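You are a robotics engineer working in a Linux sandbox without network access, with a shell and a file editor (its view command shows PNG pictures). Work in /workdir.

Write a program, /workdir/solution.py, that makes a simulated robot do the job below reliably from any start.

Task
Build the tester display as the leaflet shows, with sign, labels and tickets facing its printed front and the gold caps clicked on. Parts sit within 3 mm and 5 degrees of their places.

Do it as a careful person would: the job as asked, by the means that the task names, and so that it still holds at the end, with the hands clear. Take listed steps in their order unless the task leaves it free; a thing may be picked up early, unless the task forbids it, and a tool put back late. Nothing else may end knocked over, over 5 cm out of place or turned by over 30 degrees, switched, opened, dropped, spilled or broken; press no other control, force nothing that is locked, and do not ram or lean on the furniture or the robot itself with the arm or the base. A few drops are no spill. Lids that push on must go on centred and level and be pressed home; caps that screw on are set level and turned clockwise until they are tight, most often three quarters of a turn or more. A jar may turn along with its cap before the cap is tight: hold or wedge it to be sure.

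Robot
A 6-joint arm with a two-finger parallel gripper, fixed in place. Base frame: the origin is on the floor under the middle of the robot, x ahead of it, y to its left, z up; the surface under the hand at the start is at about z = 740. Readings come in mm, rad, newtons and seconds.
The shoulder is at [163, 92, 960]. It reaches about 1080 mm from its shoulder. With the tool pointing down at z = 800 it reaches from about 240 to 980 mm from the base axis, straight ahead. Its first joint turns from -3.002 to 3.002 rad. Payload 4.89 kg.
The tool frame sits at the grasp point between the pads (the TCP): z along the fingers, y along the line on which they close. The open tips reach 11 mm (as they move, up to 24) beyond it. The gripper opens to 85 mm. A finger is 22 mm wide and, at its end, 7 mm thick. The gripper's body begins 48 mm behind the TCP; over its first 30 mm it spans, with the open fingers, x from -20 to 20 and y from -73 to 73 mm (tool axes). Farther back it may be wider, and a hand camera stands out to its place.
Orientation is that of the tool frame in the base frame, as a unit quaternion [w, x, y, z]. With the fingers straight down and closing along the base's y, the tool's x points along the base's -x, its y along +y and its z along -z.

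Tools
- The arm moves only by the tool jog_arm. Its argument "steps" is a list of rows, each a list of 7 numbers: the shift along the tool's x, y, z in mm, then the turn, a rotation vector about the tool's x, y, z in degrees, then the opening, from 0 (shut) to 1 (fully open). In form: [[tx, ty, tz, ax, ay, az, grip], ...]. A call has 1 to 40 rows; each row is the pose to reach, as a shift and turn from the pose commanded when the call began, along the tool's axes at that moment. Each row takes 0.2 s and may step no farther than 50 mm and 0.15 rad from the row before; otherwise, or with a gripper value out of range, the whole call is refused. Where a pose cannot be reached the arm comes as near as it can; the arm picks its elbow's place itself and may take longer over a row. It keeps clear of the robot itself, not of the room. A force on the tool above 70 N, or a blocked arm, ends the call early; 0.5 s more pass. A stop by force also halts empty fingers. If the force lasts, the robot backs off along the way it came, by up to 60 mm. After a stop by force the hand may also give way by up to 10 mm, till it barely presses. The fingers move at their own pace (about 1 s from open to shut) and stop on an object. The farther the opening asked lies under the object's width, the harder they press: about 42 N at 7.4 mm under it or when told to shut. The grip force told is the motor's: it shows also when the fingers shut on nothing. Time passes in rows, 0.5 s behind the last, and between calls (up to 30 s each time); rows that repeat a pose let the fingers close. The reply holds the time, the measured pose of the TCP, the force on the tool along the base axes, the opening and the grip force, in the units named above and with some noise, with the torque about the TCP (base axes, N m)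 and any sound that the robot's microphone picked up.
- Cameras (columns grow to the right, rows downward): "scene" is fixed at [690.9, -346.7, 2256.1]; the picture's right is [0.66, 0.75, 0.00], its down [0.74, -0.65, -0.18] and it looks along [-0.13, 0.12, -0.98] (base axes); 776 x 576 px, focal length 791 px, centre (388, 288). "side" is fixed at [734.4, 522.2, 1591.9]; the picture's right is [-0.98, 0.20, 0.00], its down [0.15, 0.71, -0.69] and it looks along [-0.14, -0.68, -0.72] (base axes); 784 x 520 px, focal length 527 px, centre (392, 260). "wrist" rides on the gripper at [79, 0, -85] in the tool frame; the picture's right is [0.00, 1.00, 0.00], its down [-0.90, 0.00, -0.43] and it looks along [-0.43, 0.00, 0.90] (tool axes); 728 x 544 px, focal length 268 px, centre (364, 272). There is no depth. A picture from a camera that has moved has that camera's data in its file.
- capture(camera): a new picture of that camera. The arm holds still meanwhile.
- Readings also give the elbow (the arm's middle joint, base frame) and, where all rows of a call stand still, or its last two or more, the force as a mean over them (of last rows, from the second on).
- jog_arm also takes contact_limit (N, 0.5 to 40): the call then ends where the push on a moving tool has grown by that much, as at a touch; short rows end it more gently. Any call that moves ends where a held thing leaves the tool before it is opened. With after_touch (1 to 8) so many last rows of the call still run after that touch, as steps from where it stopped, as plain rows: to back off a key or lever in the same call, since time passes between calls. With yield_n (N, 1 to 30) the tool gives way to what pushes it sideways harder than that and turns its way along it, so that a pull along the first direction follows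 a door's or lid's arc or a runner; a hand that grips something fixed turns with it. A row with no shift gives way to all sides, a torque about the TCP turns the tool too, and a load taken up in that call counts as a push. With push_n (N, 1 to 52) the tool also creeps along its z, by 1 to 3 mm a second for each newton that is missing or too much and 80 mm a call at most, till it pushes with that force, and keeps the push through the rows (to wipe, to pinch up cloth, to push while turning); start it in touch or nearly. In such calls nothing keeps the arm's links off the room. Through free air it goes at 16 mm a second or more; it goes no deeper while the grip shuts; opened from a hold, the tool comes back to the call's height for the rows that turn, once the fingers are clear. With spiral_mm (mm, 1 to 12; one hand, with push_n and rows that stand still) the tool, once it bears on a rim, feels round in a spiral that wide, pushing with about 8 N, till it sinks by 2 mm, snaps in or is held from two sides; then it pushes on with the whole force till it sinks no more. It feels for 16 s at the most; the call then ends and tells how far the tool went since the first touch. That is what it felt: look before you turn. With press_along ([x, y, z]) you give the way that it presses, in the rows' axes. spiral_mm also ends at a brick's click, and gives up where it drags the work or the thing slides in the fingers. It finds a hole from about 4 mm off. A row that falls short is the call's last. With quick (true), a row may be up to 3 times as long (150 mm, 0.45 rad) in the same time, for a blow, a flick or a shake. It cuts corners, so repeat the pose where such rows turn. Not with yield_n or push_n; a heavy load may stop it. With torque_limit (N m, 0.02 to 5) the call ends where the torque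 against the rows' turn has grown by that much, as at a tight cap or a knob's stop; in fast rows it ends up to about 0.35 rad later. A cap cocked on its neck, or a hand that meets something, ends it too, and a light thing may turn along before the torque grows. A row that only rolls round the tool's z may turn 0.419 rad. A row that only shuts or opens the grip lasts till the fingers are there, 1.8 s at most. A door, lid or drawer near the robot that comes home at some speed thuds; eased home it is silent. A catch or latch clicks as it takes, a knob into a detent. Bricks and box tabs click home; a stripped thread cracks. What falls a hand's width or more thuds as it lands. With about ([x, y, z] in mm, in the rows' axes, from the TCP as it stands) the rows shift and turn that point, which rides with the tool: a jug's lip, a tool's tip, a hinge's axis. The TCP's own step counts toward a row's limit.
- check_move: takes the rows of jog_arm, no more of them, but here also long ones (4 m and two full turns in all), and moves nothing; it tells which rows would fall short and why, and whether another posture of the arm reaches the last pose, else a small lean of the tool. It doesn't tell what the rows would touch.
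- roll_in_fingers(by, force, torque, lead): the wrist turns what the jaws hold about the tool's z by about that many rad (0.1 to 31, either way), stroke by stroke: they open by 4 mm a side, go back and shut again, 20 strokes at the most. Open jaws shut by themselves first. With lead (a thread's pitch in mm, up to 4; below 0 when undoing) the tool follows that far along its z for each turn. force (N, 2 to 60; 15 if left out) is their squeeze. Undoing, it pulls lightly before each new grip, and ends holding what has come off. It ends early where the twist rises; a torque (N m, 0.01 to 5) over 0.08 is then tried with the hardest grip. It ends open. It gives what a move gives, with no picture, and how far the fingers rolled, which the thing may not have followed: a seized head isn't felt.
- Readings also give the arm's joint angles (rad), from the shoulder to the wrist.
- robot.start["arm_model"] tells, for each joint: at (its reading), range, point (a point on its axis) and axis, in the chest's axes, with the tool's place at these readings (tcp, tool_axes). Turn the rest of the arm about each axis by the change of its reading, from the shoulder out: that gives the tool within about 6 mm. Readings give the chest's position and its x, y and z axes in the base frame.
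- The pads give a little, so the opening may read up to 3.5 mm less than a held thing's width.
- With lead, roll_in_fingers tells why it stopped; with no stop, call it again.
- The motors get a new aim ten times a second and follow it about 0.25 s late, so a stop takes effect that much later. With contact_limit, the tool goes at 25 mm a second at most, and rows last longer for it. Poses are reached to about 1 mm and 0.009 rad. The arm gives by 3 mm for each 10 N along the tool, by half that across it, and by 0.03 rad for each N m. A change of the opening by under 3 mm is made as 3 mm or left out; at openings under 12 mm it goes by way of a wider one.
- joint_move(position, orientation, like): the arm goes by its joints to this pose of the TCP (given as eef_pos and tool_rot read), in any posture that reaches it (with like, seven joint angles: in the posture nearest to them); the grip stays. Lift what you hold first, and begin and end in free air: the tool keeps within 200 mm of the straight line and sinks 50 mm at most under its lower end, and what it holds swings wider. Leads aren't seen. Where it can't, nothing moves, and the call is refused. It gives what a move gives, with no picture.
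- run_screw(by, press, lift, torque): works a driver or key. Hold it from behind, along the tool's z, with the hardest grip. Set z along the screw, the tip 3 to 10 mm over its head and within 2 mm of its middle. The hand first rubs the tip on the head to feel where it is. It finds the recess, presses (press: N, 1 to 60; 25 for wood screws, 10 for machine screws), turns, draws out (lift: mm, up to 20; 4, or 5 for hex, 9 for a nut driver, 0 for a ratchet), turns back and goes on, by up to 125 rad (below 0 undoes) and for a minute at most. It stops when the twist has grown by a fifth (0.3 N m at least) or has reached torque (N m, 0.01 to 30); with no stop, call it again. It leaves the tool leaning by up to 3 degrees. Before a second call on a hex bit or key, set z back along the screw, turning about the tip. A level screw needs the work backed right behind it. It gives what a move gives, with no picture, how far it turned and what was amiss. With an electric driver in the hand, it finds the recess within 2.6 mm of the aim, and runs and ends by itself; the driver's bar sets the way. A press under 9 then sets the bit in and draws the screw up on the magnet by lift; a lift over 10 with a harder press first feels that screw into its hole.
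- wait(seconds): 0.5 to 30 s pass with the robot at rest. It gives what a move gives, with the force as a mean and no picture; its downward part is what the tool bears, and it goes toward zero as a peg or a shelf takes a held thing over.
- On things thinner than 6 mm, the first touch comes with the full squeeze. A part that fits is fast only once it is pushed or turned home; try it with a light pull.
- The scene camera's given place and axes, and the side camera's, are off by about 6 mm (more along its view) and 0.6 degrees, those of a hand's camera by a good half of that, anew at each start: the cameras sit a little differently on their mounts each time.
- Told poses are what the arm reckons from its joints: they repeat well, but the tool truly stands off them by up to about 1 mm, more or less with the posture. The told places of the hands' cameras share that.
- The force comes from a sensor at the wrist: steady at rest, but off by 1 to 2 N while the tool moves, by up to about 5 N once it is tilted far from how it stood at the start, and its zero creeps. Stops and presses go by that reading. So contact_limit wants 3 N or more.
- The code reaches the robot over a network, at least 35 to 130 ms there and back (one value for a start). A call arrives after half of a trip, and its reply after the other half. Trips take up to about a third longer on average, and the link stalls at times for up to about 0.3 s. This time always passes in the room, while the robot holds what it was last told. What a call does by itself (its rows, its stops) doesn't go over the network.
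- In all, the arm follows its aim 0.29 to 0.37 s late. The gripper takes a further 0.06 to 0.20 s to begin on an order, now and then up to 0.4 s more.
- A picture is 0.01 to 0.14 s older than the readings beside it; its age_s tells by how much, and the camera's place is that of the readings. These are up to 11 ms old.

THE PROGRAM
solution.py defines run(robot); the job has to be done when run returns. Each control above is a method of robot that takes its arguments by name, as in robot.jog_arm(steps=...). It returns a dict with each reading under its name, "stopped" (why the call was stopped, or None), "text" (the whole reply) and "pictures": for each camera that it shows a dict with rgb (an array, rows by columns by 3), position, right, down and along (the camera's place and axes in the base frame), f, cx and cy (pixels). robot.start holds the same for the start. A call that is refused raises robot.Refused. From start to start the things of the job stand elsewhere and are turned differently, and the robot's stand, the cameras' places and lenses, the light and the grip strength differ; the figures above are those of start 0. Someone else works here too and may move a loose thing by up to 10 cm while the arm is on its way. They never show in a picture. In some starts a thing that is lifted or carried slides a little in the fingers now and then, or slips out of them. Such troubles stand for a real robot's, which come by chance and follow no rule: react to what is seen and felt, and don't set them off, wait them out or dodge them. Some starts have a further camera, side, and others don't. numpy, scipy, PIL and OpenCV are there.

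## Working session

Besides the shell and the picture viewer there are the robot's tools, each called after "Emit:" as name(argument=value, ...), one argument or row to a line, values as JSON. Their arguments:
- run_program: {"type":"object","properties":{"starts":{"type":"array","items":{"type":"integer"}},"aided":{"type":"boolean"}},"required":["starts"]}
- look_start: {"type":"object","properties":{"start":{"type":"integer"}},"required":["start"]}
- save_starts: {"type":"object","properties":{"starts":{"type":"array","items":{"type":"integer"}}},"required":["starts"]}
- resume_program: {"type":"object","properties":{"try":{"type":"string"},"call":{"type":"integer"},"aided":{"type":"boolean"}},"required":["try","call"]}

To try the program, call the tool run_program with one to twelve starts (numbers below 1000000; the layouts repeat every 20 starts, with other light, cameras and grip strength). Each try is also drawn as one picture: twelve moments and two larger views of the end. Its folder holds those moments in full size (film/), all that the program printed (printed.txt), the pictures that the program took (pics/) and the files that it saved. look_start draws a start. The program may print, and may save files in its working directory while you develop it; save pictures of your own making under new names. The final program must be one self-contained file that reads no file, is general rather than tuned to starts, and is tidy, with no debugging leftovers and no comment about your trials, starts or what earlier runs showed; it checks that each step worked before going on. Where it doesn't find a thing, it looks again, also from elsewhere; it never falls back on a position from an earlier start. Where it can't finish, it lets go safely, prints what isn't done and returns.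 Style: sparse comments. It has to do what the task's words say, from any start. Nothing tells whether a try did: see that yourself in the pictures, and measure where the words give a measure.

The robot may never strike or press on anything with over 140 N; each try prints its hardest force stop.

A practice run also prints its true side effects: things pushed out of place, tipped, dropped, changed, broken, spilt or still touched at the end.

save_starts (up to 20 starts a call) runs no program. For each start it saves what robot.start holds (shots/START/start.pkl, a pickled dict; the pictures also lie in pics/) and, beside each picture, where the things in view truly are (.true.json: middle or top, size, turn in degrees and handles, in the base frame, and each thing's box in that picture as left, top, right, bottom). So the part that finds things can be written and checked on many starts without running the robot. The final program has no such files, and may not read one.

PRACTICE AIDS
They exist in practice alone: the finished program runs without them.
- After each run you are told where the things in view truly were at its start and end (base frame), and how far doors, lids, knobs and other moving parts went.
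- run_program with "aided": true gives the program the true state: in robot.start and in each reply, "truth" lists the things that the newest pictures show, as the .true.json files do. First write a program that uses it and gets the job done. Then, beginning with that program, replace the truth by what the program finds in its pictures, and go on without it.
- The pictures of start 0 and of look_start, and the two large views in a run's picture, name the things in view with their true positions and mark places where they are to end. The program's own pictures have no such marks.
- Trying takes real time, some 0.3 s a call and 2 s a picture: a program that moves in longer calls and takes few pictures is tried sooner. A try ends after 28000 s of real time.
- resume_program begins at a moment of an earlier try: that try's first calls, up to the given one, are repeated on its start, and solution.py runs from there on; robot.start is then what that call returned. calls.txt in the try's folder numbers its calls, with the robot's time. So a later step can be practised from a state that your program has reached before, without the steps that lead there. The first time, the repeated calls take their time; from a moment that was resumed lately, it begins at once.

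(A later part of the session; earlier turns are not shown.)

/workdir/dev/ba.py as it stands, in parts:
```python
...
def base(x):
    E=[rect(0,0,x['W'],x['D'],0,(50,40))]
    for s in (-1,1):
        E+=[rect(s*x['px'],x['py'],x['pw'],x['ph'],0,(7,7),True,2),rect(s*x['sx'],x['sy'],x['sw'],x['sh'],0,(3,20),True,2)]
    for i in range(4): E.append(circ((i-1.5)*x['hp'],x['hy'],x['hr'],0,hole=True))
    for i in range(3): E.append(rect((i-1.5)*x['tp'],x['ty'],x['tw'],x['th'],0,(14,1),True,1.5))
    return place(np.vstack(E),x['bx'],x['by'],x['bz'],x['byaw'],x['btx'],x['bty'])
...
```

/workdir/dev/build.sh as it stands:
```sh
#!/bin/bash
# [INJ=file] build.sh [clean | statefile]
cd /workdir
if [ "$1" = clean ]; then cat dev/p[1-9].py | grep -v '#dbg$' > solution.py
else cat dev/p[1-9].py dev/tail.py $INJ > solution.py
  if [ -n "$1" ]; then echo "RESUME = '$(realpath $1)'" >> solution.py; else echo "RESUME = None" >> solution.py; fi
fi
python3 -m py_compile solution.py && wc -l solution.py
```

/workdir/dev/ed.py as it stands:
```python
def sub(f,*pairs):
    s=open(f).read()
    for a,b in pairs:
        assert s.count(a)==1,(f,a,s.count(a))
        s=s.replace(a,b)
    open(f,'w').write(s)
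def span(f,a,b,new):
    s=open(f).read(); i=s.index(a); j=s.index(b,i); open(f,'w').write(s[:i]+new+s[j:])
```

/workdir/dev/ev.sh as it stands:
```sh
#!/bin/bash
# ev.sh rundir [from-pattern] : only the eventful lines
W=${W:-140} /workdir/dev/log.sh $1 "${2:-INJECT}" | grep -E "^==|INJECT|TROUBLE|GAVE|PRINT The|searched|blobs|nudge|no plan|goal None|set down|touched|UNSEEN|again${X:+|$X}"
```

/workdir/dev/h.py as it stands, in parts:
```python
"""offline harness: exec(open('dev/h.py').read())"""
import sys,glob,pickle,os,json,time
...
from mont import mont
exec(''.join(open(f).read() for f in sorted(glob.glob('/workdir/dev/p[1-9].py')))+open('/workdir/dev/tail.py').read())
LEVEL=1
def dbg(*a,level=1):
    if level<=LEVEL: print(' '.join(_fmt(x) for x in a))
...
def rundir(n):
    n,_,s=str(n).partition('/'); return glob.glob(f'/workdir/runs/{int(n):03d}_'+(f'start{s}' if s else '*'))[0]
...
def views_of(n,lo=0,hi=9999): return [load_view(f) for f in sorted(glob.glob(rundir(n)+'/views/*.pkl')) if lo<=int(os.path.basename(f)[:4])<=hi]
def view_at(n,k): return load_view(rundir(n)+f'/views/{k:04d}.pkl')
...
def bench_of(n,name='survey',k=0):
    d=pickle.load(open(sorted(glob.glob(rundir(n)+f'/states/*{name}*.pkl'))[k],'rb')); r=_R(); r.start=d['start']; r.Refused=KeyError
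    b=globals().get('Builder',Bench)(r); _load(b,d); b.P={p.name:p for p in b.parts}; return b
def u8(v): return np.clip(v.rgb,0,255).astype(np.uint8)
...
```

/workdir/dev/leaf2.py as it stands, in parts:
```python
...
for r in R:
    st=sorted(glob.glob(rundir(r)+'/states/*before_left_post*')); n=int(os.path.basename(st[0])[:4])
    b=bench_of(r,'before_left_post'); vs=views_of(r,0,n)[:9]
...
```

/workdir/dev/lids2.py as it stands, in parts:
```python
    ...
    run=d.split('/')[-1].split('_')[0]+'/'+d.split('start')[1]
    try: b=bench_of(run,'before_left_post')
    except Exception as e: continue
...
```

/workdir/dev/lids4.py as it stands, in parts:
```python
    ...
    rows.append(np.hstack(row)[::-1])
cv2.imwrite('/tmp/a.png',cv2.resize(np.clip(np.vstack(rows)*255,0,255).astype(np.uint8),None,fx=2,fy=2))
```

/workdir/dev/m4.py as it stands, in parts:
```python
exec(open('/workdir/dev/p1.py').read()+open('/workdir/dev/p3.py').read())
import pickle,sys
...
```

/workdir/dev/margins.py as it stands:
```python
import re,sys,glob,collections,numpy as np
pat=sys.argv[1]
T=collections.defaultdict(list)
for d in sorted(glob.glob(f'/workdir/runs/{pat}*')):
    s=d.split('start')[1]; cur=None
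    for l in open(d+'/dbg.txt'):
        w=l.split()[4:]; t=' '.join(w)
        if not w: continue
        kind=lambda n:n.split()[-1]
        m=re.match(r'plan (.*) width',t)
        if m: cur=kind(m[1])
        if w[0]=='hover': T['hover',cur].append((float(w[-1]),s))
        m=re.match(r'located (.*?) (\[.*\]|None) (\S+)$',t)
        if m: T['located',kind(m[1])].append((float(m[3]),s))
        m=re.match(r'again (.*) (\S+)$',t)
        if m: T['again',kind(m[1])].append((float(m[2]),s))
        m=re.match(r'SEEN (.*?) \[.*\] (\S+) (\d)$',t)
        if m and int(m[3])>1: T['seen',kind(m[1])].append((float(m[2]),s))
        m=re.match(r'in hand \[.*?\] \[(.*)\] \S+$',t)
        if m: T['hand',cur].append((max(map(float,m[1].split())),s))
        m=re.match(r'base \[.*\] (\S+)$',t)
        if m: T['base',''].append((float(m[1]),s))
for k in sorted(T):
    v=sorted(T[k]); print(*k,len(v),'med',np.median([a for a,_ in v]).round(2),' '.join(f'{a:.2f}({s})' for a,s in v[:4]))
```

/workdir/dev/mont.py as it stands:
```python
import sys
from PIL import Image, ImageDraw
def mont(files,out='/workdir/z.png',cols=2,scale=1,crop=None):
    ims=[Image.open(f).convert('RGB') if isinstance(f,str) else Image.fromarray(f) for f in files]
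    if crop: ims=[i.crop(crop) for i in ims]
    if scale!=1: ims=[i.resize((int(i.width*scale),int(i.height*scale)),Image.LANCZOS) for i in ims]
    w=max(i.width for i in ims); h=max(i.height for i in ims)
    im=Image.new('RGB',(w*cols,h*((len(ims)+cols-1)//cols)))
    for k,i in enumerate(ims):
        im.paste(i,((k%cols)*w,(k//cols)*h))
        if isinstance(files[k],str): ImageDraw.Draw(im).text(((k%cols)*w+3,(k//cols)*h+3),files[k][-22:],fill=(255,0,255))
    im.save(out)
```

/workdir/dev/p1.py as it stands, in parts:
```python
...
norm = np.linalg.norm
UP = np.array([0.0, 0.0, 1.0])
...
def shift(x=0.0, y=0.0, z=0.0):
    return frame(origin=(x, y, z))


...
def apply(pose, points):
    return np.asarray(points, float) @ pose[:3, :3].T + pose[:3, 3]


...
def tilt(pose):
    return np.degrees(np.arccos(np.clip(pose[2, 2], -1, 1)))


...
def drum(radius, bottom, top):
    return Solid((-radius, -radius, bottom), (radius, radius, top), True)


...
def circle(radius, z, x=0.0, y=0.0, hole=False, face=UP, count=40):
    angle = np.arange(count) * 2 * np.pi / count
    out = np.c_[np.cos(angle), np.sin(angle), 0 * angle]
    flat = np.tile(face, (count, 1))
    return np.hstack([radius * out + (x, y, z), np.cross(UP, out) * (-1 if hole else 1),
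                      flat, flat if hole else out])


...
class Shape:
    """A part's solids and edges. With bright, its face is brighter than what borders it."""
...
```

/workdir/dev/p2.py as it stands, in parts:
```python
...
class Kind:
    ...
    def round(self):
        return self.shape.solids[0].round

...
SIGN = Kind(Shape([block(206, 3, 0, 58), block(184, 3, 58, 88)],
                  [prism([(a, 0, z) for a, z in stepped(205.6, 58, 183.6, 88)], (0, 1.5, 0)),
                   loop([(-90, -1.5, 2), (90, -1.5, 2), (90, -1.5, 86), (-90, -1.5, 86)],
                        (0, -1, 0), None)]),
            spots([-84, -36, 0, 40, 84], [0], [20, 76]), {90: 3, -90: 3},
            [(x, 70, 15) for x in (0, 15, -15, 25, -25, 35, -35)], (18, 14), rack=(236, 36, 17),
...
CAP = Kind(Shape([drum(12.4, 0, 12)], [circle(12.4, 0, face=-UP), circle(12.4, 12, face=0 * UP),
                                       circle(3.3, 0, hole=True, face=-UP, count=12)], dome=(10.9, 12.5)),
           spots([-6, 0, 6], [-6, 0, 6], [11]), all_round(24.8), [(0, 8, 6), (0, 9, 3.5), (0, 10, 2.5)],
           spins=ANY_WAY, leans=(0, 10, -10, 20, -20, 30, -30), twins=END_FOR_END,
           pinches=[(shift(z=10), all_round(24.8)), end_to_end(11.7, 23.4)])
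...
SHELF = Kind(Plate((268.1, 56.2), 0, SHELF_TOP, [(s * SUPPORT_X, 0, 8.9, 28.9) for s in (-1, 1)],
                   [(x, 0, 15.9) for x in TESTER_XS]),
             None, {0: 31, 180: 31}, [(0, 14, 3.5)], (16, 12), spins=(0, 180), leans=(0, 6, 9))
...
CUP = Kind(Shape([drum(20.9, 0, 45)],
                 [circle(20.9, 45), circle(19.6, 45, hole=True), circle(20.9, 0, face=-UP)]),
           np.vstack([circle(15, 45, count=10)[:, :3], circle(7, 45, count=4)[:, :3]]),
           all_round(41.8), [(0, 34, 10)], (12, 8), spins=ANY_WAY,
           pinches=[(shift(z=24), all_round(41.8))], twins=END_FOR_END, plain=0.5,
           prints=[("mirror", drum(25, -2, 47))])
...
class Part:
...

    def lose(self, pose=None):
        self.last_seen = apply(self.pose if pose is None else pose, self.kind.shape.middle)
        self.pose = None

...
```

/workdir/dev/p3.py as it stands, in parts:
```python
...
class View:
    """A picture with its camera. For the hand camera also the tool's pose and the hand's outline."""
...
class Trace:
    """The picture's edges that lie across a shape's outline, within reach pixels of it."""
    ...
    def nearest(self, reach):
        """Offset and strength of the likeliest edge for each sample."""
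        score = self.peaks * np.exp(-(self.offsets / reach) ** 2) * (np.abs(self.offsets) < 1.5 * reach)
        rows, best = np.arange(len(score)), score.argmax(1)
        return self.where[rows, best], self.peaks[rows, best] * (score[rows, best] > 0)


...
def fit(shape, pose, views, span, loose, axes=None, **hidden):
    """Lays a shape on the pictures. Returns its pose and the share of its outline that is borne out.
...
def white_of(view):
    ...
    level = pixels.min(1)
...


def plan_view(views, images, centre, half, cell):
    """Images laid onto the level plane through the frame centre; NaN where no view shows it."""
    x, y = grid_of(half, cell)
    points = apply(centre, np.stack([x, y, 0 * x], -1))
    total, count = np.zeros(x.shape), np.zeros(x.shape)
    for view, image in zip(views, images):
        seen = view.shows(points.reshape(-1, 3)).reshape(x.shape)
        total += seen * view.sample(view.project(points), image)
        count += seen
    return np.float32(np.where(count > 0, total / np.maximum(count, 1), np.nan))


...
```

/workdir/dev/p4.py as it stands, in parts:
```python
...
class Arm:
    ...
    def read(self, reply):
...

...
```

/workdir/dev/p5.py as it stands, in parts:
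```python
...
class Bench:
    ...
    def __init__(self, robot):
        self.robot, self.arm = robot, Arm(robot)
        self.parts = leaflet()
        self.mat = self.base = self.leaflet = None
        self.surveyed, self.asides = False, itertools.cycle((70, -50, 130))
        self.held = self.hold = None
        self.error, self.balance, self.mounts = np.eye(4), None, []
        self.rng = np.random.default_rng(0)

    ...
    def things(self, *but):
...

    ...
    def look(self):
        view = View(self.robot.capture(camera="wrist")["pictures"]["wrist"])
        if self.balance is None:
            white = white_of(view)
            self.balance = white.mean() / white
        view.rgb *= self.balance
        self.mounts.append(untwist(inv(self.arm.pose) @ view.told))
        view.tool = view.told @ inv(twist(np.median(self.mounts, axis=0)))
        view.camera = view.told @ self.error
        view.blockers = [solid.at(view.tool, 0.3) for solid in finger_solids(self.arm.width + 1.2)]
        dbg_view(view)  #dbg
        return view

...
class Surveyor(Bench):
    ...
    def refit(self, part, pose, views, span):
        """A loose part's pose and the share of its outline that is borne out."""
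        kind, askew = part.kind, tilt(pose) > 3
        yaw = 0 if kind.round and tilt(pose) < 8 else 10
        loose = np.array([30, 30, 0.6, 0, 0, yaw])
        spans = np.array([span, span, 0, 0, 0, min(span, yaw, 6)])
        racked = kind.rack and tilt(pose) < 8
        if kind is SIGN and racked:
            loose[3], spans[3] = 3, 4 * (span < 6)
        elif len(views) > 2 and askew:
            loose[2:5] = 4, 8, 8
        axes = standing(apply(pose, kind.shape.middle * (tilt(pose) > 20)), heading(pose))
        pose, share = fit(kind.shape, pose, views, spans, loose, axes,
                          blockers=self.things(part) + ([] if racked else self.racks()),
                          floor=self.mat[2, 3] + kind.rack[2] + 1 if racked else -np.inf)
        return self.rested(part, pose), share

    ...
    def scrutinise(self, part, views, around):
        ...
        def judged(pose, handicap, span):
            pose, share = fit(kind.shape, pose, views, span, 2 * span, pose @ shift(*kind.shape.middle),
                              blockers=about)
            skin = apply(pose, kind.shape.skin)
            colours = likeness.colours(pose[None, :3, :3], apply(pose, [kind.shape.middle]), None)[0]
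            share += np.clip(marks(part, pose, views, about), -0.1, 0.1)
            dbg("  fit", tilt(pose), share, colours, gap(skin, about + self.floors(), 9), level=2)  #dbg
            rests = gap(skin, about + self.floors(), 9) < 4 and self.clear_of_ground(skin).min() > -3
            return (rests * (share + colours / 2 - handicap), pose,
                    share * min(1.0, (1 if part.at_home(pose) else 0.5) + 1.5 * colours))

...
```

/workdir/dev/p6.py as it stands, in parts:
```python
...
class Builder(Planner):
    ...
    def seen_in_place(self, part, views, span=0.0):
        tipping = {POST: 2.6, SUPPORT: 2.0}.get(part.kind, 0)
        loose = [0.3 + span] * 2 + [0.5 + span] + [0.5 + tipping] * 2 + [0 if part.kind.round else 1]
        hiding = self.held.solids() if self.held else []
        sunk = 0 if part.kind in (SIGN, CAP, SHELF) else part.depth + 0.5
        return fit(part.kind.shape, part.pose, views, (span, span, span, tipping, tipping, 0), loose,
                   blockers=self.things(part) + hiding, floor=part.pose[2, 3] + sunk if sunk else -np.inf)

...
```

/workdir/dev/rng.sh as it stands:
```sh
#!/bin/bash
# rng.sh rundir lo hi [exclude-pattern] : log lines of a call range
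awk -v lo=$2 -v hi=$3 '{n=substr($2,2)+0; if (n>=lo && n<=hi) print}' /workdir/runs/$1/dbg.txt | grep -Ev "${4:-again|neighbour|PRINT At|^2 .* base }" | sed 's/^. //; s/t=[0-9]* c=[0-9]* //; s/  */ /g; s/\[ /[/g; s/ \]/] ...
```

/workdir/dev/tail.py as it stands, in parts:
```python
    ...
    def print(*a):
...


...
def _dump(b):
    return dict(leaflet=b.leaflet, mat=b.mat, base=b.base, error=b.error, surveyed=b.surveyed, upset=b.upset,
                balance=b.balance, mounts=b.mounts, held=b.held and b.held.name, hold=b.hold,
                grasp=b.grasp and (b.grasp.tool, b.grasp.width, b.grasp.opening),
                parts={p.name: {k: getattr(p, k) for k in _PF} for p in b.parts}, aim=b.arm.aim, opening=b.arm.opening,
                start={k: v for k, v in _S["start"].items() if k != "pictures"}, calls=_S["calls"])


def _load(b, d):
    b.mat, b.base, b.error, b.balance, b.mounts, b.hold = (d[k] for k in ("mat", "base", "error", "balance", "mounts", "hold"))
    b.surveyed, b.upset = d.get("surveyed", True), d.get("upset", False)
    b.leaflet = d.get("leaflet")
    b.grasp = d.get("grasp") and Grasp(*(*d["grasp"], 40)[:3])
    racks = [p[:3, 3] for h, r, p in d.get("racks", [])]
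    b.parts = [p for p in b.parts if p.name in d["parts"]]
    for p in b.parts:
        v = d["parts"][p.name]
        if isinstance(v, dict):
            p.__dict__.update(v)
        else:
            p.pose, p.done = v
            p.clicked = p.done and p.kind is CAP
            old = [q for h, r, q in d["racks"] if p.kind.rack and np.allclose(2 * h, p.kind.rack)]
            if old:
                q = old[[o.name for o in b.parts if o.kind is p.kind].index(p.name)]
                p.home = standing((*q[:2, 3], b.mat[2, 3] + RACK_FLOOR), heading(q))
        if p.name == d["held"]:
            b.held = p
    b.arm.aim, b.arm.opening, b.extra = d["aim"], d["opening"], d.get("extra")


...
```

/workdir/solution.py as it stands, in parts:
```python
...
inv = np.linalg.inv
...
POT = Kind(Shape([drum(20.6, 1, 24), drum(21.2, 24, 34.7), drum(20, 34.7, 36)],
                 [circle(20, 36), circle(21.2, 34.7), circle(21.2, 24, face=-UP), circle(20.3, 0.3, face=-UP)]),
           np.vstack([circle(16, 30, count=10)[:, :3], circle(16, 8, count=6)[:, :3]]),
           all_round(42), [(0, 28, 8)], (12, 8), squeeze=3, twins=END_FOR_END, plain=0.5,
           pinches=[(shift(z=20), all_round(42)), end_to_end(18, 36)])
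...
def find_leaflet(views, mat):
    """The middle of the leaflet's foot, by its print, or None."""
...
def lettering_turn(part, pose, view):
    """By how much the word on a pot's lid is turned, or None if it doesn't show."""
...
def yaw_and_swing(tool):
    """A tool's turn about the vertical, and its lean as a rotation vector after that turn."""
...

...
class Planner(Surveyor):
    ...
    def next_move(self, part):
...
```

```bash
cd /workdir; export OMP_NUM_THREADS=1 OPENBLAS_NUM_THREADS=1; for s in 209 203 204 201; do echo == $s; awk '/plan steel cup/{f=1} /plan green ticket/{f=0} f' runs/022_start$s/dbg.txt | grep -E "hover|in hand|SEEN|PRINT|searched" | sed 's/^. //; s/t=[0-9]* c=[0-9]* //; s/  */ /g' | cut -c1-150 | head -12; done; cat > dev/blur_t.py <<'E'
exec(open('dev/h.py').read())
R=['22/%d'%s for s in range(200,212)]+['21/%d'%s for s in (120,124,128,129,131,136,137,138)]+['20/%d'%s for s in (107,110,112,113,115,119)]+['17/%d'%s for s in (9,10,11,13,14,15,16,17,18,21,22,28)]
for r in R:
    st=sorted(glob.glob(rundir(r)+'/states/*before_left_post*')); n=int(os.path.basename(st[0])[:4])
    b=bench_of(r,'before_left_post'); v=views_of(r,0,n)[-4]; v.camera=v.told@b.error
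    g=v.rgb.mean(2)
    def grad(s): 
        a=cv2.GaussianBlur(g,(0,0),s) if s else g
        return np.hypot(*np.gradient(a))
    a,c=grad(0.6),grad(2.0)
    k=(c>np.percentile(c,98))&(a>=cv2.dilate(a,np.ones((3,3)))*0.9)
    ratio=np.median(a[k]/c[k]); sig=np.sqrt((4-0.36*ratio**2)/(ratio**2-1))
    flat=c<np.percentile(c,30); noise=np.std((g-cv2.GaussianBlur(g,(0,0),1.5))[flat])
    print(r,'ratio %.2f sigma %.2f noise %.2f white %d'%(ratio,sig,noise,white_of(v).mean()),end=' | ' if R.index(r)%2==0 else '\n')
E
python3 dev/blur_t.py
```

```text
== 209
#607 hover [ 0.32 -0.61 0.18 0. 0. -0. ] 0.48
#617 in hand [-0.33 0.05 -0.19 -0.04 -0.28 0. ] [0.37 0.31 0.30 0.26 0.24 0.23 0.14] 42.00
#625 UNSEEN steel cup 0.54
#631 SEEN steel cup [-0.3 0.29 -0.69 -0.13 0.09 0. ] 0.52 3
== 203
#464 hover [-1.34 -1.48 0.1 0. -0. -0. ] 0.55
#476 in hand [ 0.71 0.51 -0.21 -0.13 -0.12 -0. ] [0.29 0.23 0.23 0.19 0.19 -0.12 0.08] 41.40
#484 UNSEEN steel cup 0.54
#490 SEEN steel cup [-0.32 0.66 -0.33 0.14 0.05 -0. ] 0.57 3
== 204
#433 hover [-0.25 -1.27 0.32 0. 0. -0. ] 0.61
#443 in hand [ 0.4 -0.47 -0.4 -0.04 -0.34 -0. ] [0.77 0.71 0.73 0.38 0.26 -0.12 0.61] 42.00
#454 SEEN steel cup [-0.36 0.04 0.82 0.26 0.02 0. ] 0.79 1
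== 201
#471 hover [-0.62 -0.34 0.22 0. -0. -0. ] 0.53
#483 in hand [ 0.69 0.21 0.34 0.08 -0.06 -0. ] [0.33 0.27 0.26 0.31 0.31 -0.12 0.14] 40.00
#494 SEEN steel cup [ 0.37 -0.26 0.4 0.15 -0.09 0. ] 0.72 1
22/200 ratio 1.91 sigma 1.01 noise 0.91 white 197 | 22/201 ratio 2.29 sigma 0.70 noise 2.06 white 176
22/202 ratio 2.62 sigma 0.51 noise 1.70 white 179 | 22/203 ratio 1.89 sigma 1.03 noise 1.72 white 155
22/204 ratio 2.38 sigma 0.65 noise 0.70 white 241 | 22/205 ratio 2.66 sigma 0.49 noise 1.40 white 175
22/206 ratio 2.52 sigma 0.57 noise 1.39 white 184 | 22/207 ratio 2.62 sigma 0.51 noise 2.09 white 135
22/208 ratio 1.96 sigma 0.96 noise 0.94 white 192 | 22/209 ratio 1.82 sigma 1.10 noise 0.90 white 160
22/210 ratio 2.32 sigma 0.69 noise 1.06 white 152 | 22/211 ratio 2.31 sigma 0.69 noise 0.93 white 221
21/120 ratio 1.89 sigma 1.02 noise 1.01 white 170 | 21/124 ratio 2.23 sigma 0.75 noise 0.76 white 182
21/128 ratio 2.47 sigma 0.59 noise 1.29 white 162 | 21/129 ratio 2.18 sigma 0.78 noise 1.15 white 187
21/131 ratio 2.20 sigma 0.77 noise 1.83 white 199 | 21/136 ratio 2.59 sigma 0.53 noise 1.28 white 215
21/137 ratio 2.51 sigma 0.57 noise 1.51 white 234 | 21/138 ratio 2.65 sigma 0.49 noise 1.60 white 193
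20/107 ratio 2.42 sigma 0.62 noise 1.50 white 158 | 20/110 ratio 2.32 sigma 0.68 noise 0.83 white 200
20/112 ratio 2.23 sigma 0.74 noise 1.73 white 154 | 20/113 ratio 2.07 sigma 0.87 noise 1.77 white 164
20/115 ratio 2.49 sigma 0.58 noise 1.32 white 180 | 20/119 ratio 2.28 sigma 0.71 noise 0.79 white 179
17/9 ratio 2.44 sigma 0.61 noise 1.20 white 183 | 17/10 ratio 2.56 sigma 0.54 noise 0.86 white 147
17/11 ratio 2.39 sigma 0.64 noise 2.12 white 157 | 17/13 ratio 2.75 sigma 0.44 noise 1.41 white 192
17/14 ratio 2.66 sigma 0.49 noise 2.19 white 227 | 17/15 ratio 2.39 sigma 0.64 noise 2.15 white 224
17/16 ratio 2.35 sigma 0.67 noise 0.80 white 166 | 17/17 ratio 2.67 sigma 0.48 noise 1.80 white 165
17/18 ratio 2.50 sigma 0.58 noise 1.40 white 192 | 17/21 ratio 2.54 sigma 0.56 noise 1.05 white 172
17/22 ratio 2.40 sigma 0.63 noise 1.22 white 243 | 17/28 ratio 2.11 sigma 0.83 noise 0.66 white 145
```

```bash
cd /workdir; export OMP_NUM_THREADS=1 OPENBLAS_NUM_THREADS=1; cat > dev/blur2.py <<'E'
exec(open('dev/h.py').read())
import re
LEVEL=0
def blur_of(v):
    g=v.rgb.mean(2)
    a,c=(np.hypot(*np.gradient(cv2.GaussianBlur(g,(0,0),s))) for s in (0.6,2.0))
    k=(c>np.percentile(c,98))&(a>=cv2.dilate(a,np.ones((3,3)))*0.9)
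    r=np.median(a[k]/c[k]); return (4-0.36*r**2)/(r**2-1)
def sharp(v,k):
    w=View.__new__(View); w.__dict__.update(v.__dict__); w.rgb=np.maximum(v.rgb+k*(v.rgb-cv2.GaussianBlur(v.rgb,(0,0),1.0)),0); return w
for r in sys.argv[1:]:
    st=sorted(glob.glob(rundir(r)+'/states/*before_left_post*')); n=int(os.path.basename(st[0])[:4])
    b=bench_of(r,'before_left_post'); vs=views_of(r,0,n)
    for v in vs: v.camera=v.told@b.error
    B=[blur_of(v) for v in vs]; print(r,'var',np.round(B[:8],2))
    var=np.median(B)
    log=open(rundir(r)+'/dbg.txt').read().splitlines()
    for name in ('steel cup','green pot','brown pot','pink tester','left cap','green ticket','sign'):
        p=b.P[name]; out=[]
        i=[k for k,l in enumerate(log) if 'plan '+name in l]
        if not i: continue
        h=next(l for l in log[i[0]:] if ' hover ' in l); hv=view_at(r,int(h.split()[1][1:])); hv.camera=hv.told@b.error
        for f in (0,1,2):
            k=f*max(0,var-0.3)
            out.append('%.2f/%.2f'%(b.refit(p,p.pose,[sharp(v,k) for v in vs[:7]],3)[1],b.refit(p,p.pose,[sharp(hv,k)],5)[1]))
        print('   ',name,*out)
E
python3 dev/blur2.py 22/209 22/203 22/201
```

```text
22/209 var [1.26 1.23 1.24 1.24 1.3  1.26 1.28 1.17]
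    steel cup 0.47/0.50 0.52/0.54 0.56/0.57
    green pot 0.74/0.07 0.76/0.12 0.76/0.11
    brown pot 0.78/0.64 0.79/0.73 0.79/0.76
    pink tester 0.82/0.62 0.83/0.66 0.83/0.80
    left cap 0.79/0.72 0.83/0.76 0.85/0.78
    green ticket 0.76/0.78 0.80/0.84 0.83/0.81
    sign 0.60/0.77 0.65/0.81 0.67/0.83
22/203 var [1.09 1.11 1.11 1.13 1.11 1.13 1.1  1.04]
    steel cup 0.57/0.54 0.60/0.58 0.63/0.59
    green pot 0.78/0.57 0.78/0.61 0.79/0.63
    brown pot 0.77/0.82 0.78/0.84 0.78/0.85
    pink tester 0.89/0.83 0.89/0.83 0.89/0.84
    left cap 0.70/0.73 0.73/0.79 0.74/0.83
    green ticket 0.76/0.78 0.82/0.78 0.86/0.79
    sign 0.58/0.86 0.62/0.87 0.64/0.93
22/201 var [0.5  0.51 0.52 0.54 0.55 0.53 0.53 0.47]
    steel cup 0.76/0.53 0.77/0.54 0.77/0.58
    green pot 0.81/0.78 0.81/0.81 0.81/0.81
    brown pot 0.84/0.88 0.85/0.90 0.85/0.90
    pink tester 0.93/0.92 0.93/0.93 0.93/0.94
    left cap 0.81/0.81 0.82/0.81 0.83/0.81
    green ticket 0.88/0.76 0.90/0.76 0.91/0.78
    sign 0.73/0.76 0.74/0.76 0.75/0.78
```

```bash
cd /workdir; export OMP_NUM_THREADS=1 OPENBLAS_NUM_THREADS=1; python3 - <<'E'
exec(open('/workdir/dev/ed.py').read())
sub('dev/p3.py',('def plan_view(views','''def blur_of(view):
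    """The variance of a picture's blur in pixels, by how much smoothing flattens its strongest edges."""
    fine, coarse = (np.hypot(*np.gradient(cv2.GaussianBlur(view.rgb.mean(2), (0, 0), s))) for s in (0.6, 2))
    edges = (coarse > np.percentile(coarse, 98)) & (fine >= 0.9 * cv2.dilate(fine, np.ones((3, 3))))
    ratio = np.median(fine[edges] / coarse[edges]) ** 2
    return (4 - 0.36 * ratio) / (ratio - 1)


def plan_view(views'''))
sub('dev/p5.py',('''            self.balance = white.mean() / white
        view.rgb *= self.balance
''','''            self.balance, self.sharpening = white.mean() / white, np.clip(2 * blur_of(view) - 0.9, 0, 2)
        detail = view.rgb - cv2.GaussianBlur(view.rgb, (0, 0), 1)
        view.rgb = np.float32(np.maximum(view.rgb + self.sharpening * detail, 0) * self.balance)
'''),('self.error, self.balance, self.mounts = np.eye(4), None, []','self.error, self.mounts = np.eye(4), []\n        self.balance = self.sharpening = None'))
sub('dev/tail.py',('balance=b.balance,','balance=b.balance, sharpening=b.sharpening,'),('    b.leaflet = d.get("leaflet")','    b.leaflet, b.sharpening = d.get("leaflet"), d.get("sharpening", 0.0)'))
E
cat > dev/cup_t.py <<'E'
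exec(open('dev/h.py').read())
LEVEL=0
ims=[]
for r,ns in (('22/209',(607,625)),('22/201',(471,494)),('22/204',(433,454))):
    b=bench_of(r,'before_steel_cup'); p=b.P['steel cup']
    k={'22/209':1.6,'22/201':.1,'22/204':0}[r]
    def ld(n):
        v=view_at(r,n); v.camera=v.told@b.error; v.rgb=np.maximum(v.rgb+k*(v.rgb-cv2.GaussianBlur(v.rgb,(0,0),1.0)),0); return v
    row=[]
    vs=views_of(r,0,16); m=apply(p.pose,20*UP); ov=min(vs,key=lambda v:norm(v.camera[:3,3]-m)).n
    for n,pose in ((ov,p.pose),(ns[0],p.pose),(ns[1],b.base@p.place)):
        v=ld(n); pose,s=b.refit(p,pose,[v],3)
        t=Trace(v,p.kind.shape,pose,1.8); o,st=t.nearest(1.2); ok=(abs(o)<.8)&(st>.25)
        c=np.median(t.pixels,0).astype(int); size=int(np.ptp(t.pixels,axis=0).max()*.62); o0=c-size; S=330/(2*size)
        a=cv2.resize(u8(v)[o0[1]:o0[1]+2*size,o0[0]:o0[0]+2*size],(330,330),interpolation=cv2.INTER_CUBIC)
        for q,g in zip(((t.pixels-o0+.5)*S-.5).round().astype(int),ok): cv2.circle(a,tuple(map(int,q)),1,(0,255,0) if g else (255,0,0),-1)
        cv2.putText(a,'%.2f'%s,(5,20),0,.6,(255,255,0),2); row.append(a)
    ims.append(np.hstack(row))
cv2.imwrite('/tmp/a.png',np.vstack(ims)[...,::-1])
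E
python3 dev/cup_t.py; sed -n '/^class Shape/,$p' dev/p1.py
```

```text
class Shape:
    """A part's solids and edges. With bright, its face is brighter than what borders it."""

    def __init__(self, solids, edges, bright=False, dome=None):
        self.solids, self.edges, self.bright, self.dome = solids, np.vstack(edges), bright, dome
        self.bulk = solids + ([drum(dome[1], dome[0], sum(dome))] if dome else [])
        self.height = max(s.pose[2, 3] + s.half[2] for s in self.bulk)
        self.skin = np.vstack([s.surface(6) for s in self.bulk])
        if dome:
            over = self.skin[:, 2] > dome[0]
            self.skin[over] = dome[0] * UP + dome[1] * unit(self.skin[over] - dome[0] * UP)
        self.middle = self.height / 2 * UP
        self.radius = norm(self.skin - self.middle, axis=1).max()

    def distance(self, points):
        distances = [solid.distance(points) for solid in self.solids]
        if self.dome:
            distances.append(norm(points - self.dome[0] * UP, axis=1) - self.dome[1])
        return np.min(distances, axis=0)

    def patches(self, count, rng):
        """Points spread evenly over its surface, and their normals."""
        points = rng.uniform(self.skin.min(0) - 1, self.skin.max(0) + 1, (90 * count, 3))
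        points = points[np.abs(self.distance(points)) < 0.6]
        slopes = [self.distance(points + 0.1 * way) - self.distance(points) for way in np.eye(3)]
        normals = unit(np.stack(slopes, 1))
        outer = self.distance(points + 2 * normals) > 1
        return points[outer][:count], normals[outer][:count]

    def outline(self, eye):
        """Points and tangents of the edges that show from eye."""
        sight = unit(eye - self.edges[:, :3])
        facing = np.maximum((sight * self.edges[:, 6:9]).sum(1), (sight * self.edges[:, 9:]).sum(1))
        found = [self.edges[facing > 0.02, :6]]
        off_axis = norm(eye[:2])
        for solid in self.solids:
            if solid.round and off_axis > 1.3 * solid.half[0]:
                for side in (-1, 1):
                    angle = np.arctan2(eye[1], eye[0]) + side * np.arccos(solid.half[0] / off_axis)
                    point = solid.pose[:3, 3] + solid.half[0] * np.r_[np.cos(angle), np.sin(angle), 0]
                    found.append(line(point - solid.half * UP, point + solid.half * UP, UP)[:, :6])
        if self.dome:
            centre, radius = self.dome[0] * UP, self.dome[1]
            sight, sine = unit(eye - centre), radius / norm(eye - centre)
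            side = unit(np.cross(sight, (1.0, 0.01, 0.0)))
            rim = circle(radius * np.sqrt(1 - sine ** 2), radius * sine)[:, :6].reshape(-1, 2, 3)
            rim = (rim @ [side, np.cross(sight, side), sight]).reshape(-1, 6)
            found.append(rim[rim[:, 2] > 0] + np.r_[centre, 0, 0, 0])
        found = np.vstack(found)
        for solid in self.solids:
            found = found[~solid.at(np.eye(4), -0.4).hides(eye, found[:, :3])]
        return found[:, :3], found[:, 3:]
```

View /tmp/a.png

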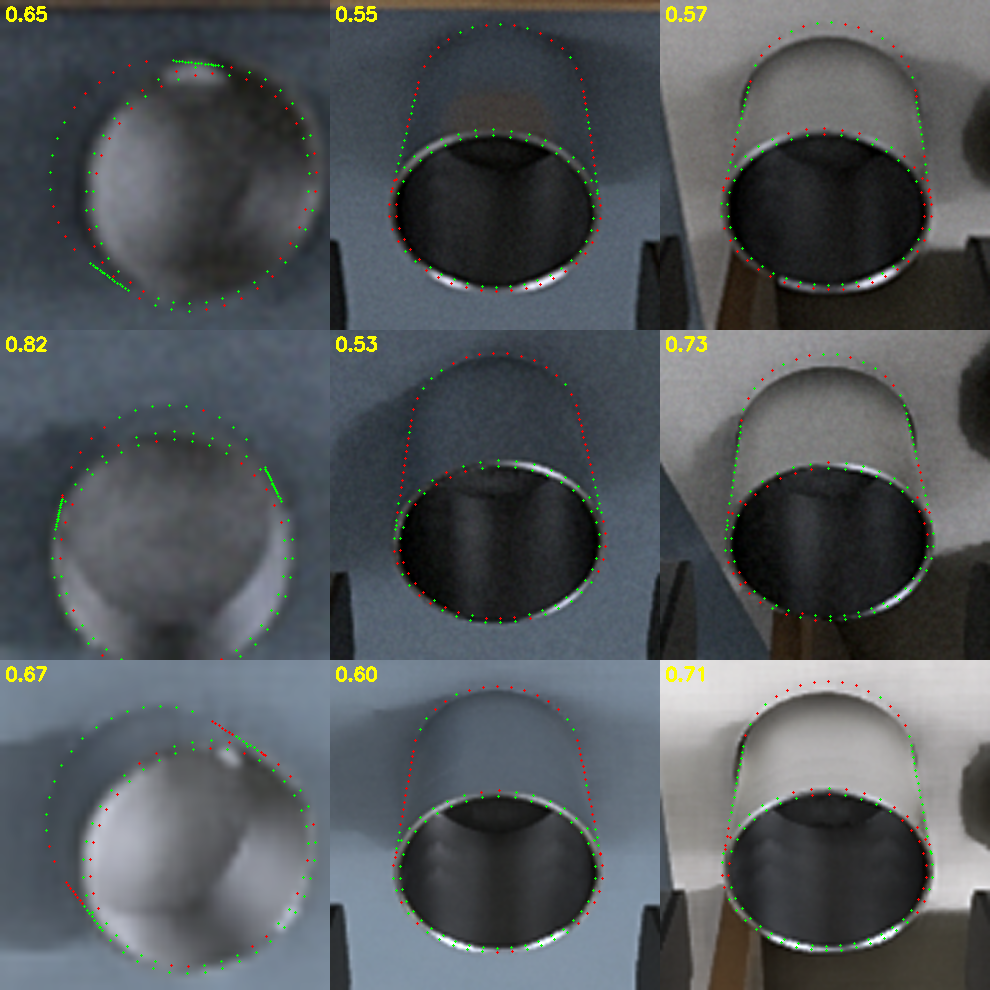

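```bash
cd /workdir; export OMP_NUM_THREADS=1 OPENBLAS_NUM_THREADS=1; cat > dev/cup2.py <<'E'
exec(open('dev/h.py').read())
LEVEL=0
A=[]
for s in range(201,212):
    r=f'22/{s}'; b=bench_of(r,'before_steel_cup'); p=b.P['steel cup']; b0=bench_of(r,'before_left_post')
    log=open(rundir(r)+'/dbg.txt').read().splitlines()
    i=[k for k,l in enumerate(log) if 'plan steel cup' in l][0]
    n=int(next(l for l in log[i:] if ' hover ' in l).split()[1][1:])
    vs=views_of(r,0,20); k=np.clip(2*blur_of(vs[0])-.9,0,2)
    def sh(v): v.camera=v.told@b.error; v.rgb=np.float32(np.maximum(v.rgb+k*(v.rgb-cv2.GaussianBlur(v.rgb,(0,0),1.0)),0)); return v
    vs=[sh(v) for v in vs][:7]; hv=sh(view_at(r,n)); row=[]
    for ro,ri,fl in ((20.9,19.6,-99),(20.9,19.6,35),(20.9,19.3,35),(20.9,19.0,35),(21.2,19.3,35),(20.6,19.3,35),(0,19.4,35)):
        S=Shape([drum(20.9, 0, 45)],([circle(ro, 45)] if ro else [])+[circle(ri, 45, hole=True), circle(20.9, 0, face=-UP)])
        f=lambda V,pose,sp:fit(S,pose,V,(sp,sp,0,0,0,0),(30,30,.6,0,0,0),floor=pose[2,3]+fl,blockers=b0.things(b0.P['steel cup']))[1]
        row.append((f([hv],p.pose,5),f(vs,b0.P['steel cup'].pose,5),f([hv],p.pose@shift(18,9),5),f(vs,p.pose@shift(18,9),9)))
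    A.append(row)
A=np.array(A); print('min true hover, far; max false hover, far'); print(np.c_[A[...,:2].min(0),A[...,2:].max(0),np.median(A,0)])
E
python3 dev/cup2.py
```

```text
min true hover, far; max false hover, far
[[0.53 0.54 0.35 0.51 0.7  0.75 0.15 0.24]
 [0.62 0.59 0.35 0.41 0.81 0.72 0.14 0.25]
 [0.6  0.55 0.35 0.4  0.65 0.69 0.17 0.24]
 [0.49 0.56 0.45 0.39 0.62 0.67 0.18 0.24]
 [0.51 0.51 0.37 0.39 0.58 0.68 0.15 0.22]
 [0.59 0.6  0.36 0.39 0.68 0.77 0.17 0.25]
 [0.6  0.67 0.32 0.41 0.79 0.79 0.21 0.27]]
```

```bash
cd /workdir; export OMP_NUM_THREADS=1 OPENBLAS_NUM_THREADS=1; python3 - <<'E'
exec(open('/workdir/dev/ed.py').read())
sub('dev/p2.py',('    def lose(self, pose=None):','''    def veil(self, pose):
        """The height under which it shows no outline: a standing cup mirrors what it stands on."""
        return pose[2, 3] + 35 if self.kind is CUP and tilt(pose) < 20 else -np.inf

    def lose(self, pose=None):'''))
sub('dev/p5.py',('floor=self.mat[2, 3] + kind.rack[2] + 1 if racked else -np.inf)','floor=self.mat[2, 3] + kind.rack[2] + 1 if racked else part.veil(pose))'),
('''pose @ shift(*kind.shape.middle),
                              blockers=about)''','''pose @ shift(*kind.shape.middle),
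                              blockers=about, floor=part.veil(pose))'''))
sub('dev/p6.py',('''        sunk = 0 if part.kind in (SIGN, CAP, SHELF) else part.depth + 0.5
        return fit(part.kind.shape, part.pose, views, (span, span, span, tipping, tipping, 0), loose,
                   blockers=self.things(part) + hiding, floor=part.pose[2, 3] + sunk if sunk else -np.inf)''','''        rim = -np.inf if part.kind in (SIGN, CAP, SHELF) else part.pose[2, 3] + part.depth + 0.5
        return fit(part.kind.shape, part.pose, views, (span, span, span, tipping, tipping, 0), loose,
                   blockers=self.things(part) + hiding, floor=max(rim, part.veil(part.pose)))'''))
E
for s in 205 203; do echo == $s; grep -E "in hand \[" runs/022_start$s/dbg.txt | grep -E "\[0\.[0-3]" | sed 's/^. //; s/t=[0-9]* c=[0-9]* //; s/  */ /g' | cut -c1-130; done; dev/ev.sh 022_start205 "#" | head -30; grep -E "click|top press" runs/022_*/dbg.txt | sed 's/runs.022_start//; s/.dbg.txt:.//; s/t=[0-9]* c=[0-9]* //; s/  */ /g' | grep -v PRINT | cut -c1-110 | head -40
```

```text
== 205
#158 in hand [-0.28 0.03 -0.15 0. -0. 0. ] [0.17 0.10 0.16 0.03 0.02 -0.12 -0.05] 23.50
#161 in hand [ 0.08 -0.02 0.02 -0. 0.01 -0. ] [0.15 0.08 0.09 -0.03 -0.10 -0.12 -0.08] 23.50
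== 203
#283 in hand [-0.08 -0.11 -0.12 -0.18 0.01 -0. ] [0.37 0.29 0.26 0.31 0.29 0.25 0.14] 30.00
#305 in hand [0.24 0.5 0.51 0.31 0.18 0. ] [0.65 0.60 0.63 0.40 0.41 0.21 0.44] 29.60
#476 in hand [ 0.71 0.51 -0.21 -0.13 -0.12 -0. ] [0.29 0.23 0.23 0.19 0.19 -0.12 0.08] 41.40
== 022_start205
#60 TROUBLE a move stopped (stopped in row 21: the held thing left the tool; the commanded pose is now the measured one)
#77 blobs [[0.62 [-214. 54. 17.]] [0.00 [364. 235. 23.]] [0.00 [205. 260. 23.]]]
#87 searched right post [-213.63 53.12 109.46] 0.00 0.94
#158 TROUBLE the left cap isn't in the fingers as it should be
#159 plan left cap width 24.80 slants 0.05 0.05 yaw -80.00 goal None [-220. 0 0 0 0 -0.] 4.89
#163 set down -4.81
#180 blobs [[1.46 [-224. -2. 11.]] [0.30 [-331. 105. 28.]] [0.07 [-221. 105. 28.]] [0.01 [-185. 120. 13.]]]
#190 searched left cap [-224.81 -0.79 11.88] 0.00 0.88
#583 PRINT The display is built.
200 #143 click snap [-0.50 0.20 21.30]
200 #171 click snap [-0.50 0.50 21.40]
201 #136 click None [0.30 -0.40 19.60]
201 #146 top press 32 True [ -2.84 0.3 -17.98 0.05 0.05 0.12]
201 #194 click snap [0.00 0.90 19.30]
202 #124 click snap [-0.40 -0.30 24.20]
202 #147 click snap [-0.30 0.50 0.70]
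203 #130 click None [0.20 0.60 21.80]
203 #140 top press 32 True [ -3.44 0.21 -20.69 -0.05 0.05 -0.2 ]
203 #196 click snap [0.10 0.10 21.90]
204 #144 click snap [0.30 1.20 20.40]
204 #168 click snap [0.00 0.10 20.60]
205 #210 click snap [-0.30 0.10 19.50]
205 #235 click snap [-0.10 0.10 20.80]
206 #136 click None [0.00 -0.70 22.30]
206 #146 top press 32 True [ -5.97 -0.15 -15.91 0.03 0.02 0.29]
206 #169 click snap [-1.00 -0.50 21.10]
207 #131 click snap [-0.60 0.70 22.50]
207 #157 click snap [0.10 0.70 24.10]
208 #125 click snap [-0.10 -0.10 18.40]
208 #153 click snap [-0.40 0.80 17.90]
209 #164 click snap [-2.10 -0.20 21.00]
209 #187 click snap [-0.60 -0.60 21.40]
210 #138 click snap [-0.80 0.10 21.00]
210 #158 click snap [-0.50 -0.10 20.40]
211 #130 click snap [0.10 0.10 20.20]
211 #155 click snap [-0.50 -0.10 21.20]
```

```bash
cd /workdir; export OMP_NUM_THREADS=1 OPENBLAS_NUM_THREADS=1; N=40 dev/rng.sh 022_start205 144 166; python3 - <<'E'
exec(open('/workdir/dev/h.py').read())
import os; os.chdir('/workdir')
ims=[]
for r,n in (('22/205',158),('22/205',161),('22/205',202),('22/203',283)):
    N=sorted(int(os.path.basename(f)[:4]) for f in glob.glob(rundir(r)+'/views/*.pkl')); n=max(k for k in N if k<=n)
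    v=view_at(r,n); ims.append(cv2.resize(u8(v)[220:440,254:474],(440,440),interpolation=cv2.INTER_CUBIC))
cv2.imwrite('/tmp/a.png',np.vstack([np.hstack(ims[:2]),np.hstack(ims[2:])])[...,::-1])
E
```

```text
#144 jog 10 {} [-0.09 0.2 0.43 -0.24 0.31 -0.03] [0.90 -0.40 -0.10] 16.80 0.10 None 
#145 marks sign 0.00 0.00
#145 SEEN sign [-0.03 -0.6 0.21 -0.85 -0.01 0.06] 0.89 3
#146 jog 1 {} [-0.2 0.15 0.3 -0.18 0.23 -0.02] [0.70 0.20 -0.40] 16.80 0.10 None 
#146 plan left cap width 24.80 slants 0.00 0.00 yaw -80.00 goal 0 [-113. 137. 218. 0 0 -0.] 0.96
#147 jog 1 {} [-0.15 0.15 0.38 -0.18 0.23 -0.02] [1.00 0.40 -0.30] 38.90 0.00 None 
#147 travel 0.12 85 35 [-235.75 -20.35 59.58] [18.00 15.07]
#148 jog 35 {} [0.09 0.5 0.01 -0.1 -0.05 -0.11] [0.20 0.00 0.50] 38.90 0.00 None 
#149 hover [-0.03 0.2 -0.13 0 0 0.] 0.94
#150 jog 1 {} [0.21 0.46 -0.53 -0.1 -0.05 -0.11] [0.30 -0.20 -0.10] 38.90 0.20 None 
#151 jog 1 {} [0.27 0.45 -0.39 -0.08 -0.04 -0.08] [0.30 0.00 -0.20] 38.90 0.00 None 
#152 jog 6 {'contact_limit': 6} [0.5 -0.44 -0.52 -0.08 -0.04 -0.08] [-0.10 0.00 -0.10] 38.90 0.10 None 
#153 jog 1 {} [0.41 -0.65 -0.75 -0.1 -0.05 -0.11] [-0.50 -0.20 0.20] 38.90 0.10 None 
#154 jog 1 {} [0.36 -0.05 -0.46 -0.08 -0.04 -0.08] [0.20 0.30 0.50] 38.90 0.10 None 
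#155 jog 1 {} [0.42 0.03 -0.46 0.33 0.17 0.02] [-0.10 -0.10 0.40] 24.70 28.90 None 
#155 gripped 24.70 [-0.10 -0.10 0.40] [0.23 0.32 -0.65 0.3 0.16 -0.01]
#156 jog 6 {} [0.44 -0.09 -0.16 0.33 0.17 0.02] [0.40 -0.20 -0.20] 23.50 16.90 None 
#156 travel 0.12 85 16 [-113.28 136.77 271.38] [18.00 3.31]
#157 jog 16 {} [-0.85 -0.13 -0.09 0 0.05 -0.07] [0.30 0.00 -0.50] 23.50 17.40 None 
#158 in hand [-0.28 0.03 -0.15 0 0 0.] [0.17 0.10 0.16 0.03 0.02 -0.12 -0.05] 23.50
#158 TROUBLE the left cap isn't in the fingers as it should be
#159 jog 4 {} [-0.48 -0.22 0.03 0 0.04 -0.16] [0.20 0.00 -0.40] 23.50 17.50 None 
#159 plan left cap width 24.80 slants 0.05 0.05 yaw -80.00 goal None [-220. 0 0 0 0 -0.] 4.89
#159 travel 0.12 85 16 [-220.17 -0.03 46.48] [3.11 18.00]
#160 jog 16 {} [0.28 0.28 0.51 0 0.05 -0.17] [-0.30 -0.10 0.20] 23.50 17.70 None 
#161 in hand [0.08 -0.02 0.02 0 0.01 -0.] [0.15 0.08 0.09 -0.03 -0.10 -0.12 -0.08] 23.50
#162 jog 1 {} [0.28 0.28 0.21 0 0.05 -0.17] [-0.30 0.30 0.30] 23.50 18.10 None 
#163 jog 12 {'contact_limit': 3} [0.41 0.32 0 0 0.04 -0.13] [0.70 0.60 0.40] 23.30 17.00 stopped in row 11: the force on the tool changed by as much a
#163 set down -4.81
#164 jog 1 {} [0.02 0.47 -1. 0 0.04 0.48] [0.40 -0.60 2.50] 37.20 0.00 None 
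#165 jog 7 {} [0.32 0.02 -0.21 0 0.04 0.38] [0.50 0.30 0.30] 37.20 0.10 None 
#166 jog 1 {} [0.24 0.01 -0.16 0 0.03 0.29] [0.30 0.00 0.10] 84.70 0.10 None 
#166 travel 0.12 85 18 [-330. -30.7 318.85] [18.00 18.00]
```

View /tmp/a.png

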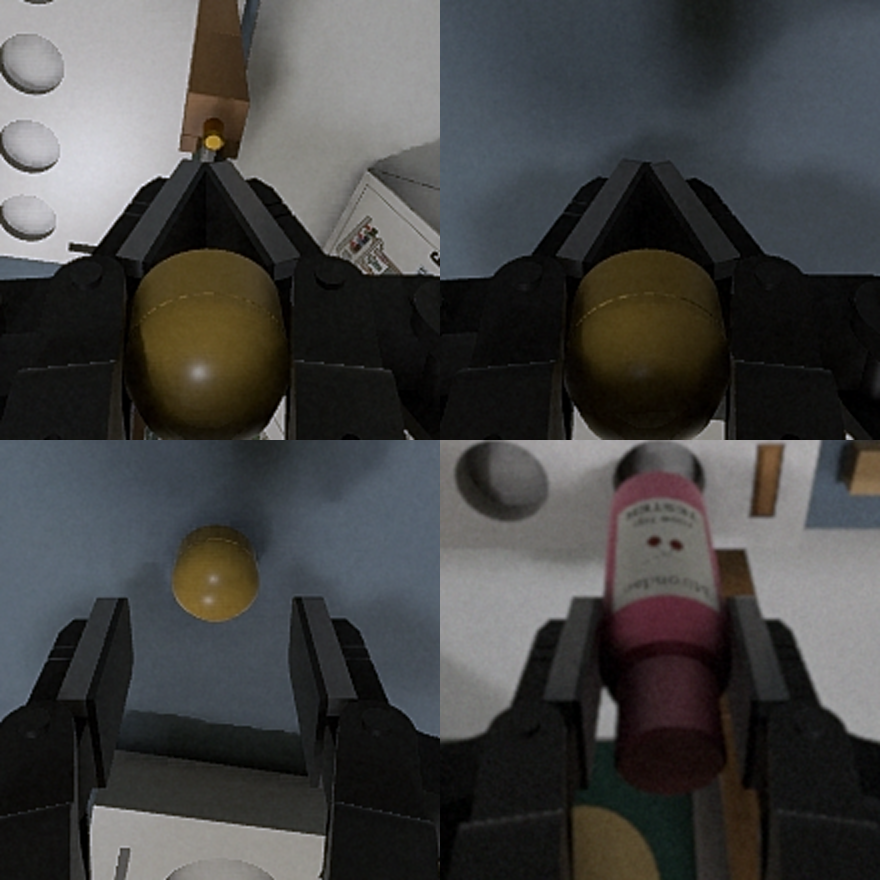

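```bash
cd /workdir; export OMP_NUM_THREADS=1 OPENBLAS_NUM_THREADS=1; cat > /tmp/t.py <<'E'
exec(open('dev/h.py').read())
LEVEL=2
for r,ns in (('22/200',(363,367,390)),('22/208',(391,395,410)),('22/209',(505,746,772))):
    b=bench_of(r,'before_blue_pot'); p=b.P['green pot']
    for n in ns:
        v=view_at(r,n); v.camera=v.told@b.error; v.rgb=np.float32(np.maximum(v.rgb+1.3*(v.rgb-cv2.GaussianBlur(v.rgb,(0,0),1.0)),0))
        pose=fit(POT.shape,b.base@p.place,[v],(2,2,0,0,0,0),(2,2,0,0,0,0))[0]; lettering_turn(p,pose,v)
LEVEL=1
b=bench_of('22/200','0391_before'); vs=views_of('22/200',0,20)
for v in vs: v.camera=v.told@b.error
b.leaflet=find_leaflet(vs,b.mat); p=b.P['blue pot']; p.misses=()
for k in range(4):
    g,goal=b.next_move(p); t=p.pose@g.entry; p.misses+=(t,); print(yaw_and_swing(inv(b.mat)@t))
E
python3 /tmp/t.py && dev/build.sh && python3 -c "import ast;ast.parse(open('solution.py').read())" && grep -n "^MAX_CALLS\|^ONLY" dev/tail.py
```

```text
lettering 1.75 0.86
lettering 2.00 0.91
lettering 1.75 0.85
lettering 1.00 0.85
lettering 1.50 0.87
lettering 0.25 0.90
lettering 0.50 0.83
lettering 1.50 0.82
lettering 3.00 0.84
leaflet 0.22 [312.79 247.45  -9.    -0.     0.     1.  ]
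no plan blue pot 1
plan blue pot width 42 slants 10.25 7.50 yaw 10.00 goal None [ 100. -100.    0.   -0.   -0.   -0.] 6.21
plan blue pot width 42 slants 10.00 10.00 yaw 0.00 goal 0 [-37.  24.  18.   0.   0.  -0.] 4.12
(np.float64(227.36821799317283), array([ 2.43, -9.96, -0.  ]))
no plan blue pot 1
plan blue pot width 42 slants 14.04 0.00 yaw 130.00 goal None [ 100. -100.    0.   -0.   -0.   -0.] 7.18
plan blue pot width 42 slants 10.00 10.00 yaw 0.00 goal 0 [-37.  24.  18.   0.   0.  -0.] 4.12
(np.float64(-11.976626326884457), array([-13.59,  -3.53,   0.  ]))
no plan blue pot 1
plan blue pot width 42 slants 11.54 7.50 yaw 200.00 goal None [ 100. -100.    0.   -0.   -0.   -0.] 12.33
plan blue pot width 42 slants 10.00 10.00 yaw 0.00 goal 0 [-37.  24.  18.   0.   0.  -0.] 4.12
(np.float64(57.26525383077864), array([-0.57, 11.52, -0.  ]))
no plan blue pot 1
plan blue pot width 42 slants 26.85 30.00 yaw 80.00 goal None [ 100. -100.    0.   -0.   -0.   -0.] 13.98
plan blue pot width 42 slants 10.00 10.00 yaw 0.00 goal 0 [-37.  24.  18.   0.   0.  -0.] 4.12
(np.float64(-58.609956711632265), array([ 23.47, -13.03,  -0.  ]))
2539 solution.py
116:MAX_CALLS = 1300
117:ONLY = False
```

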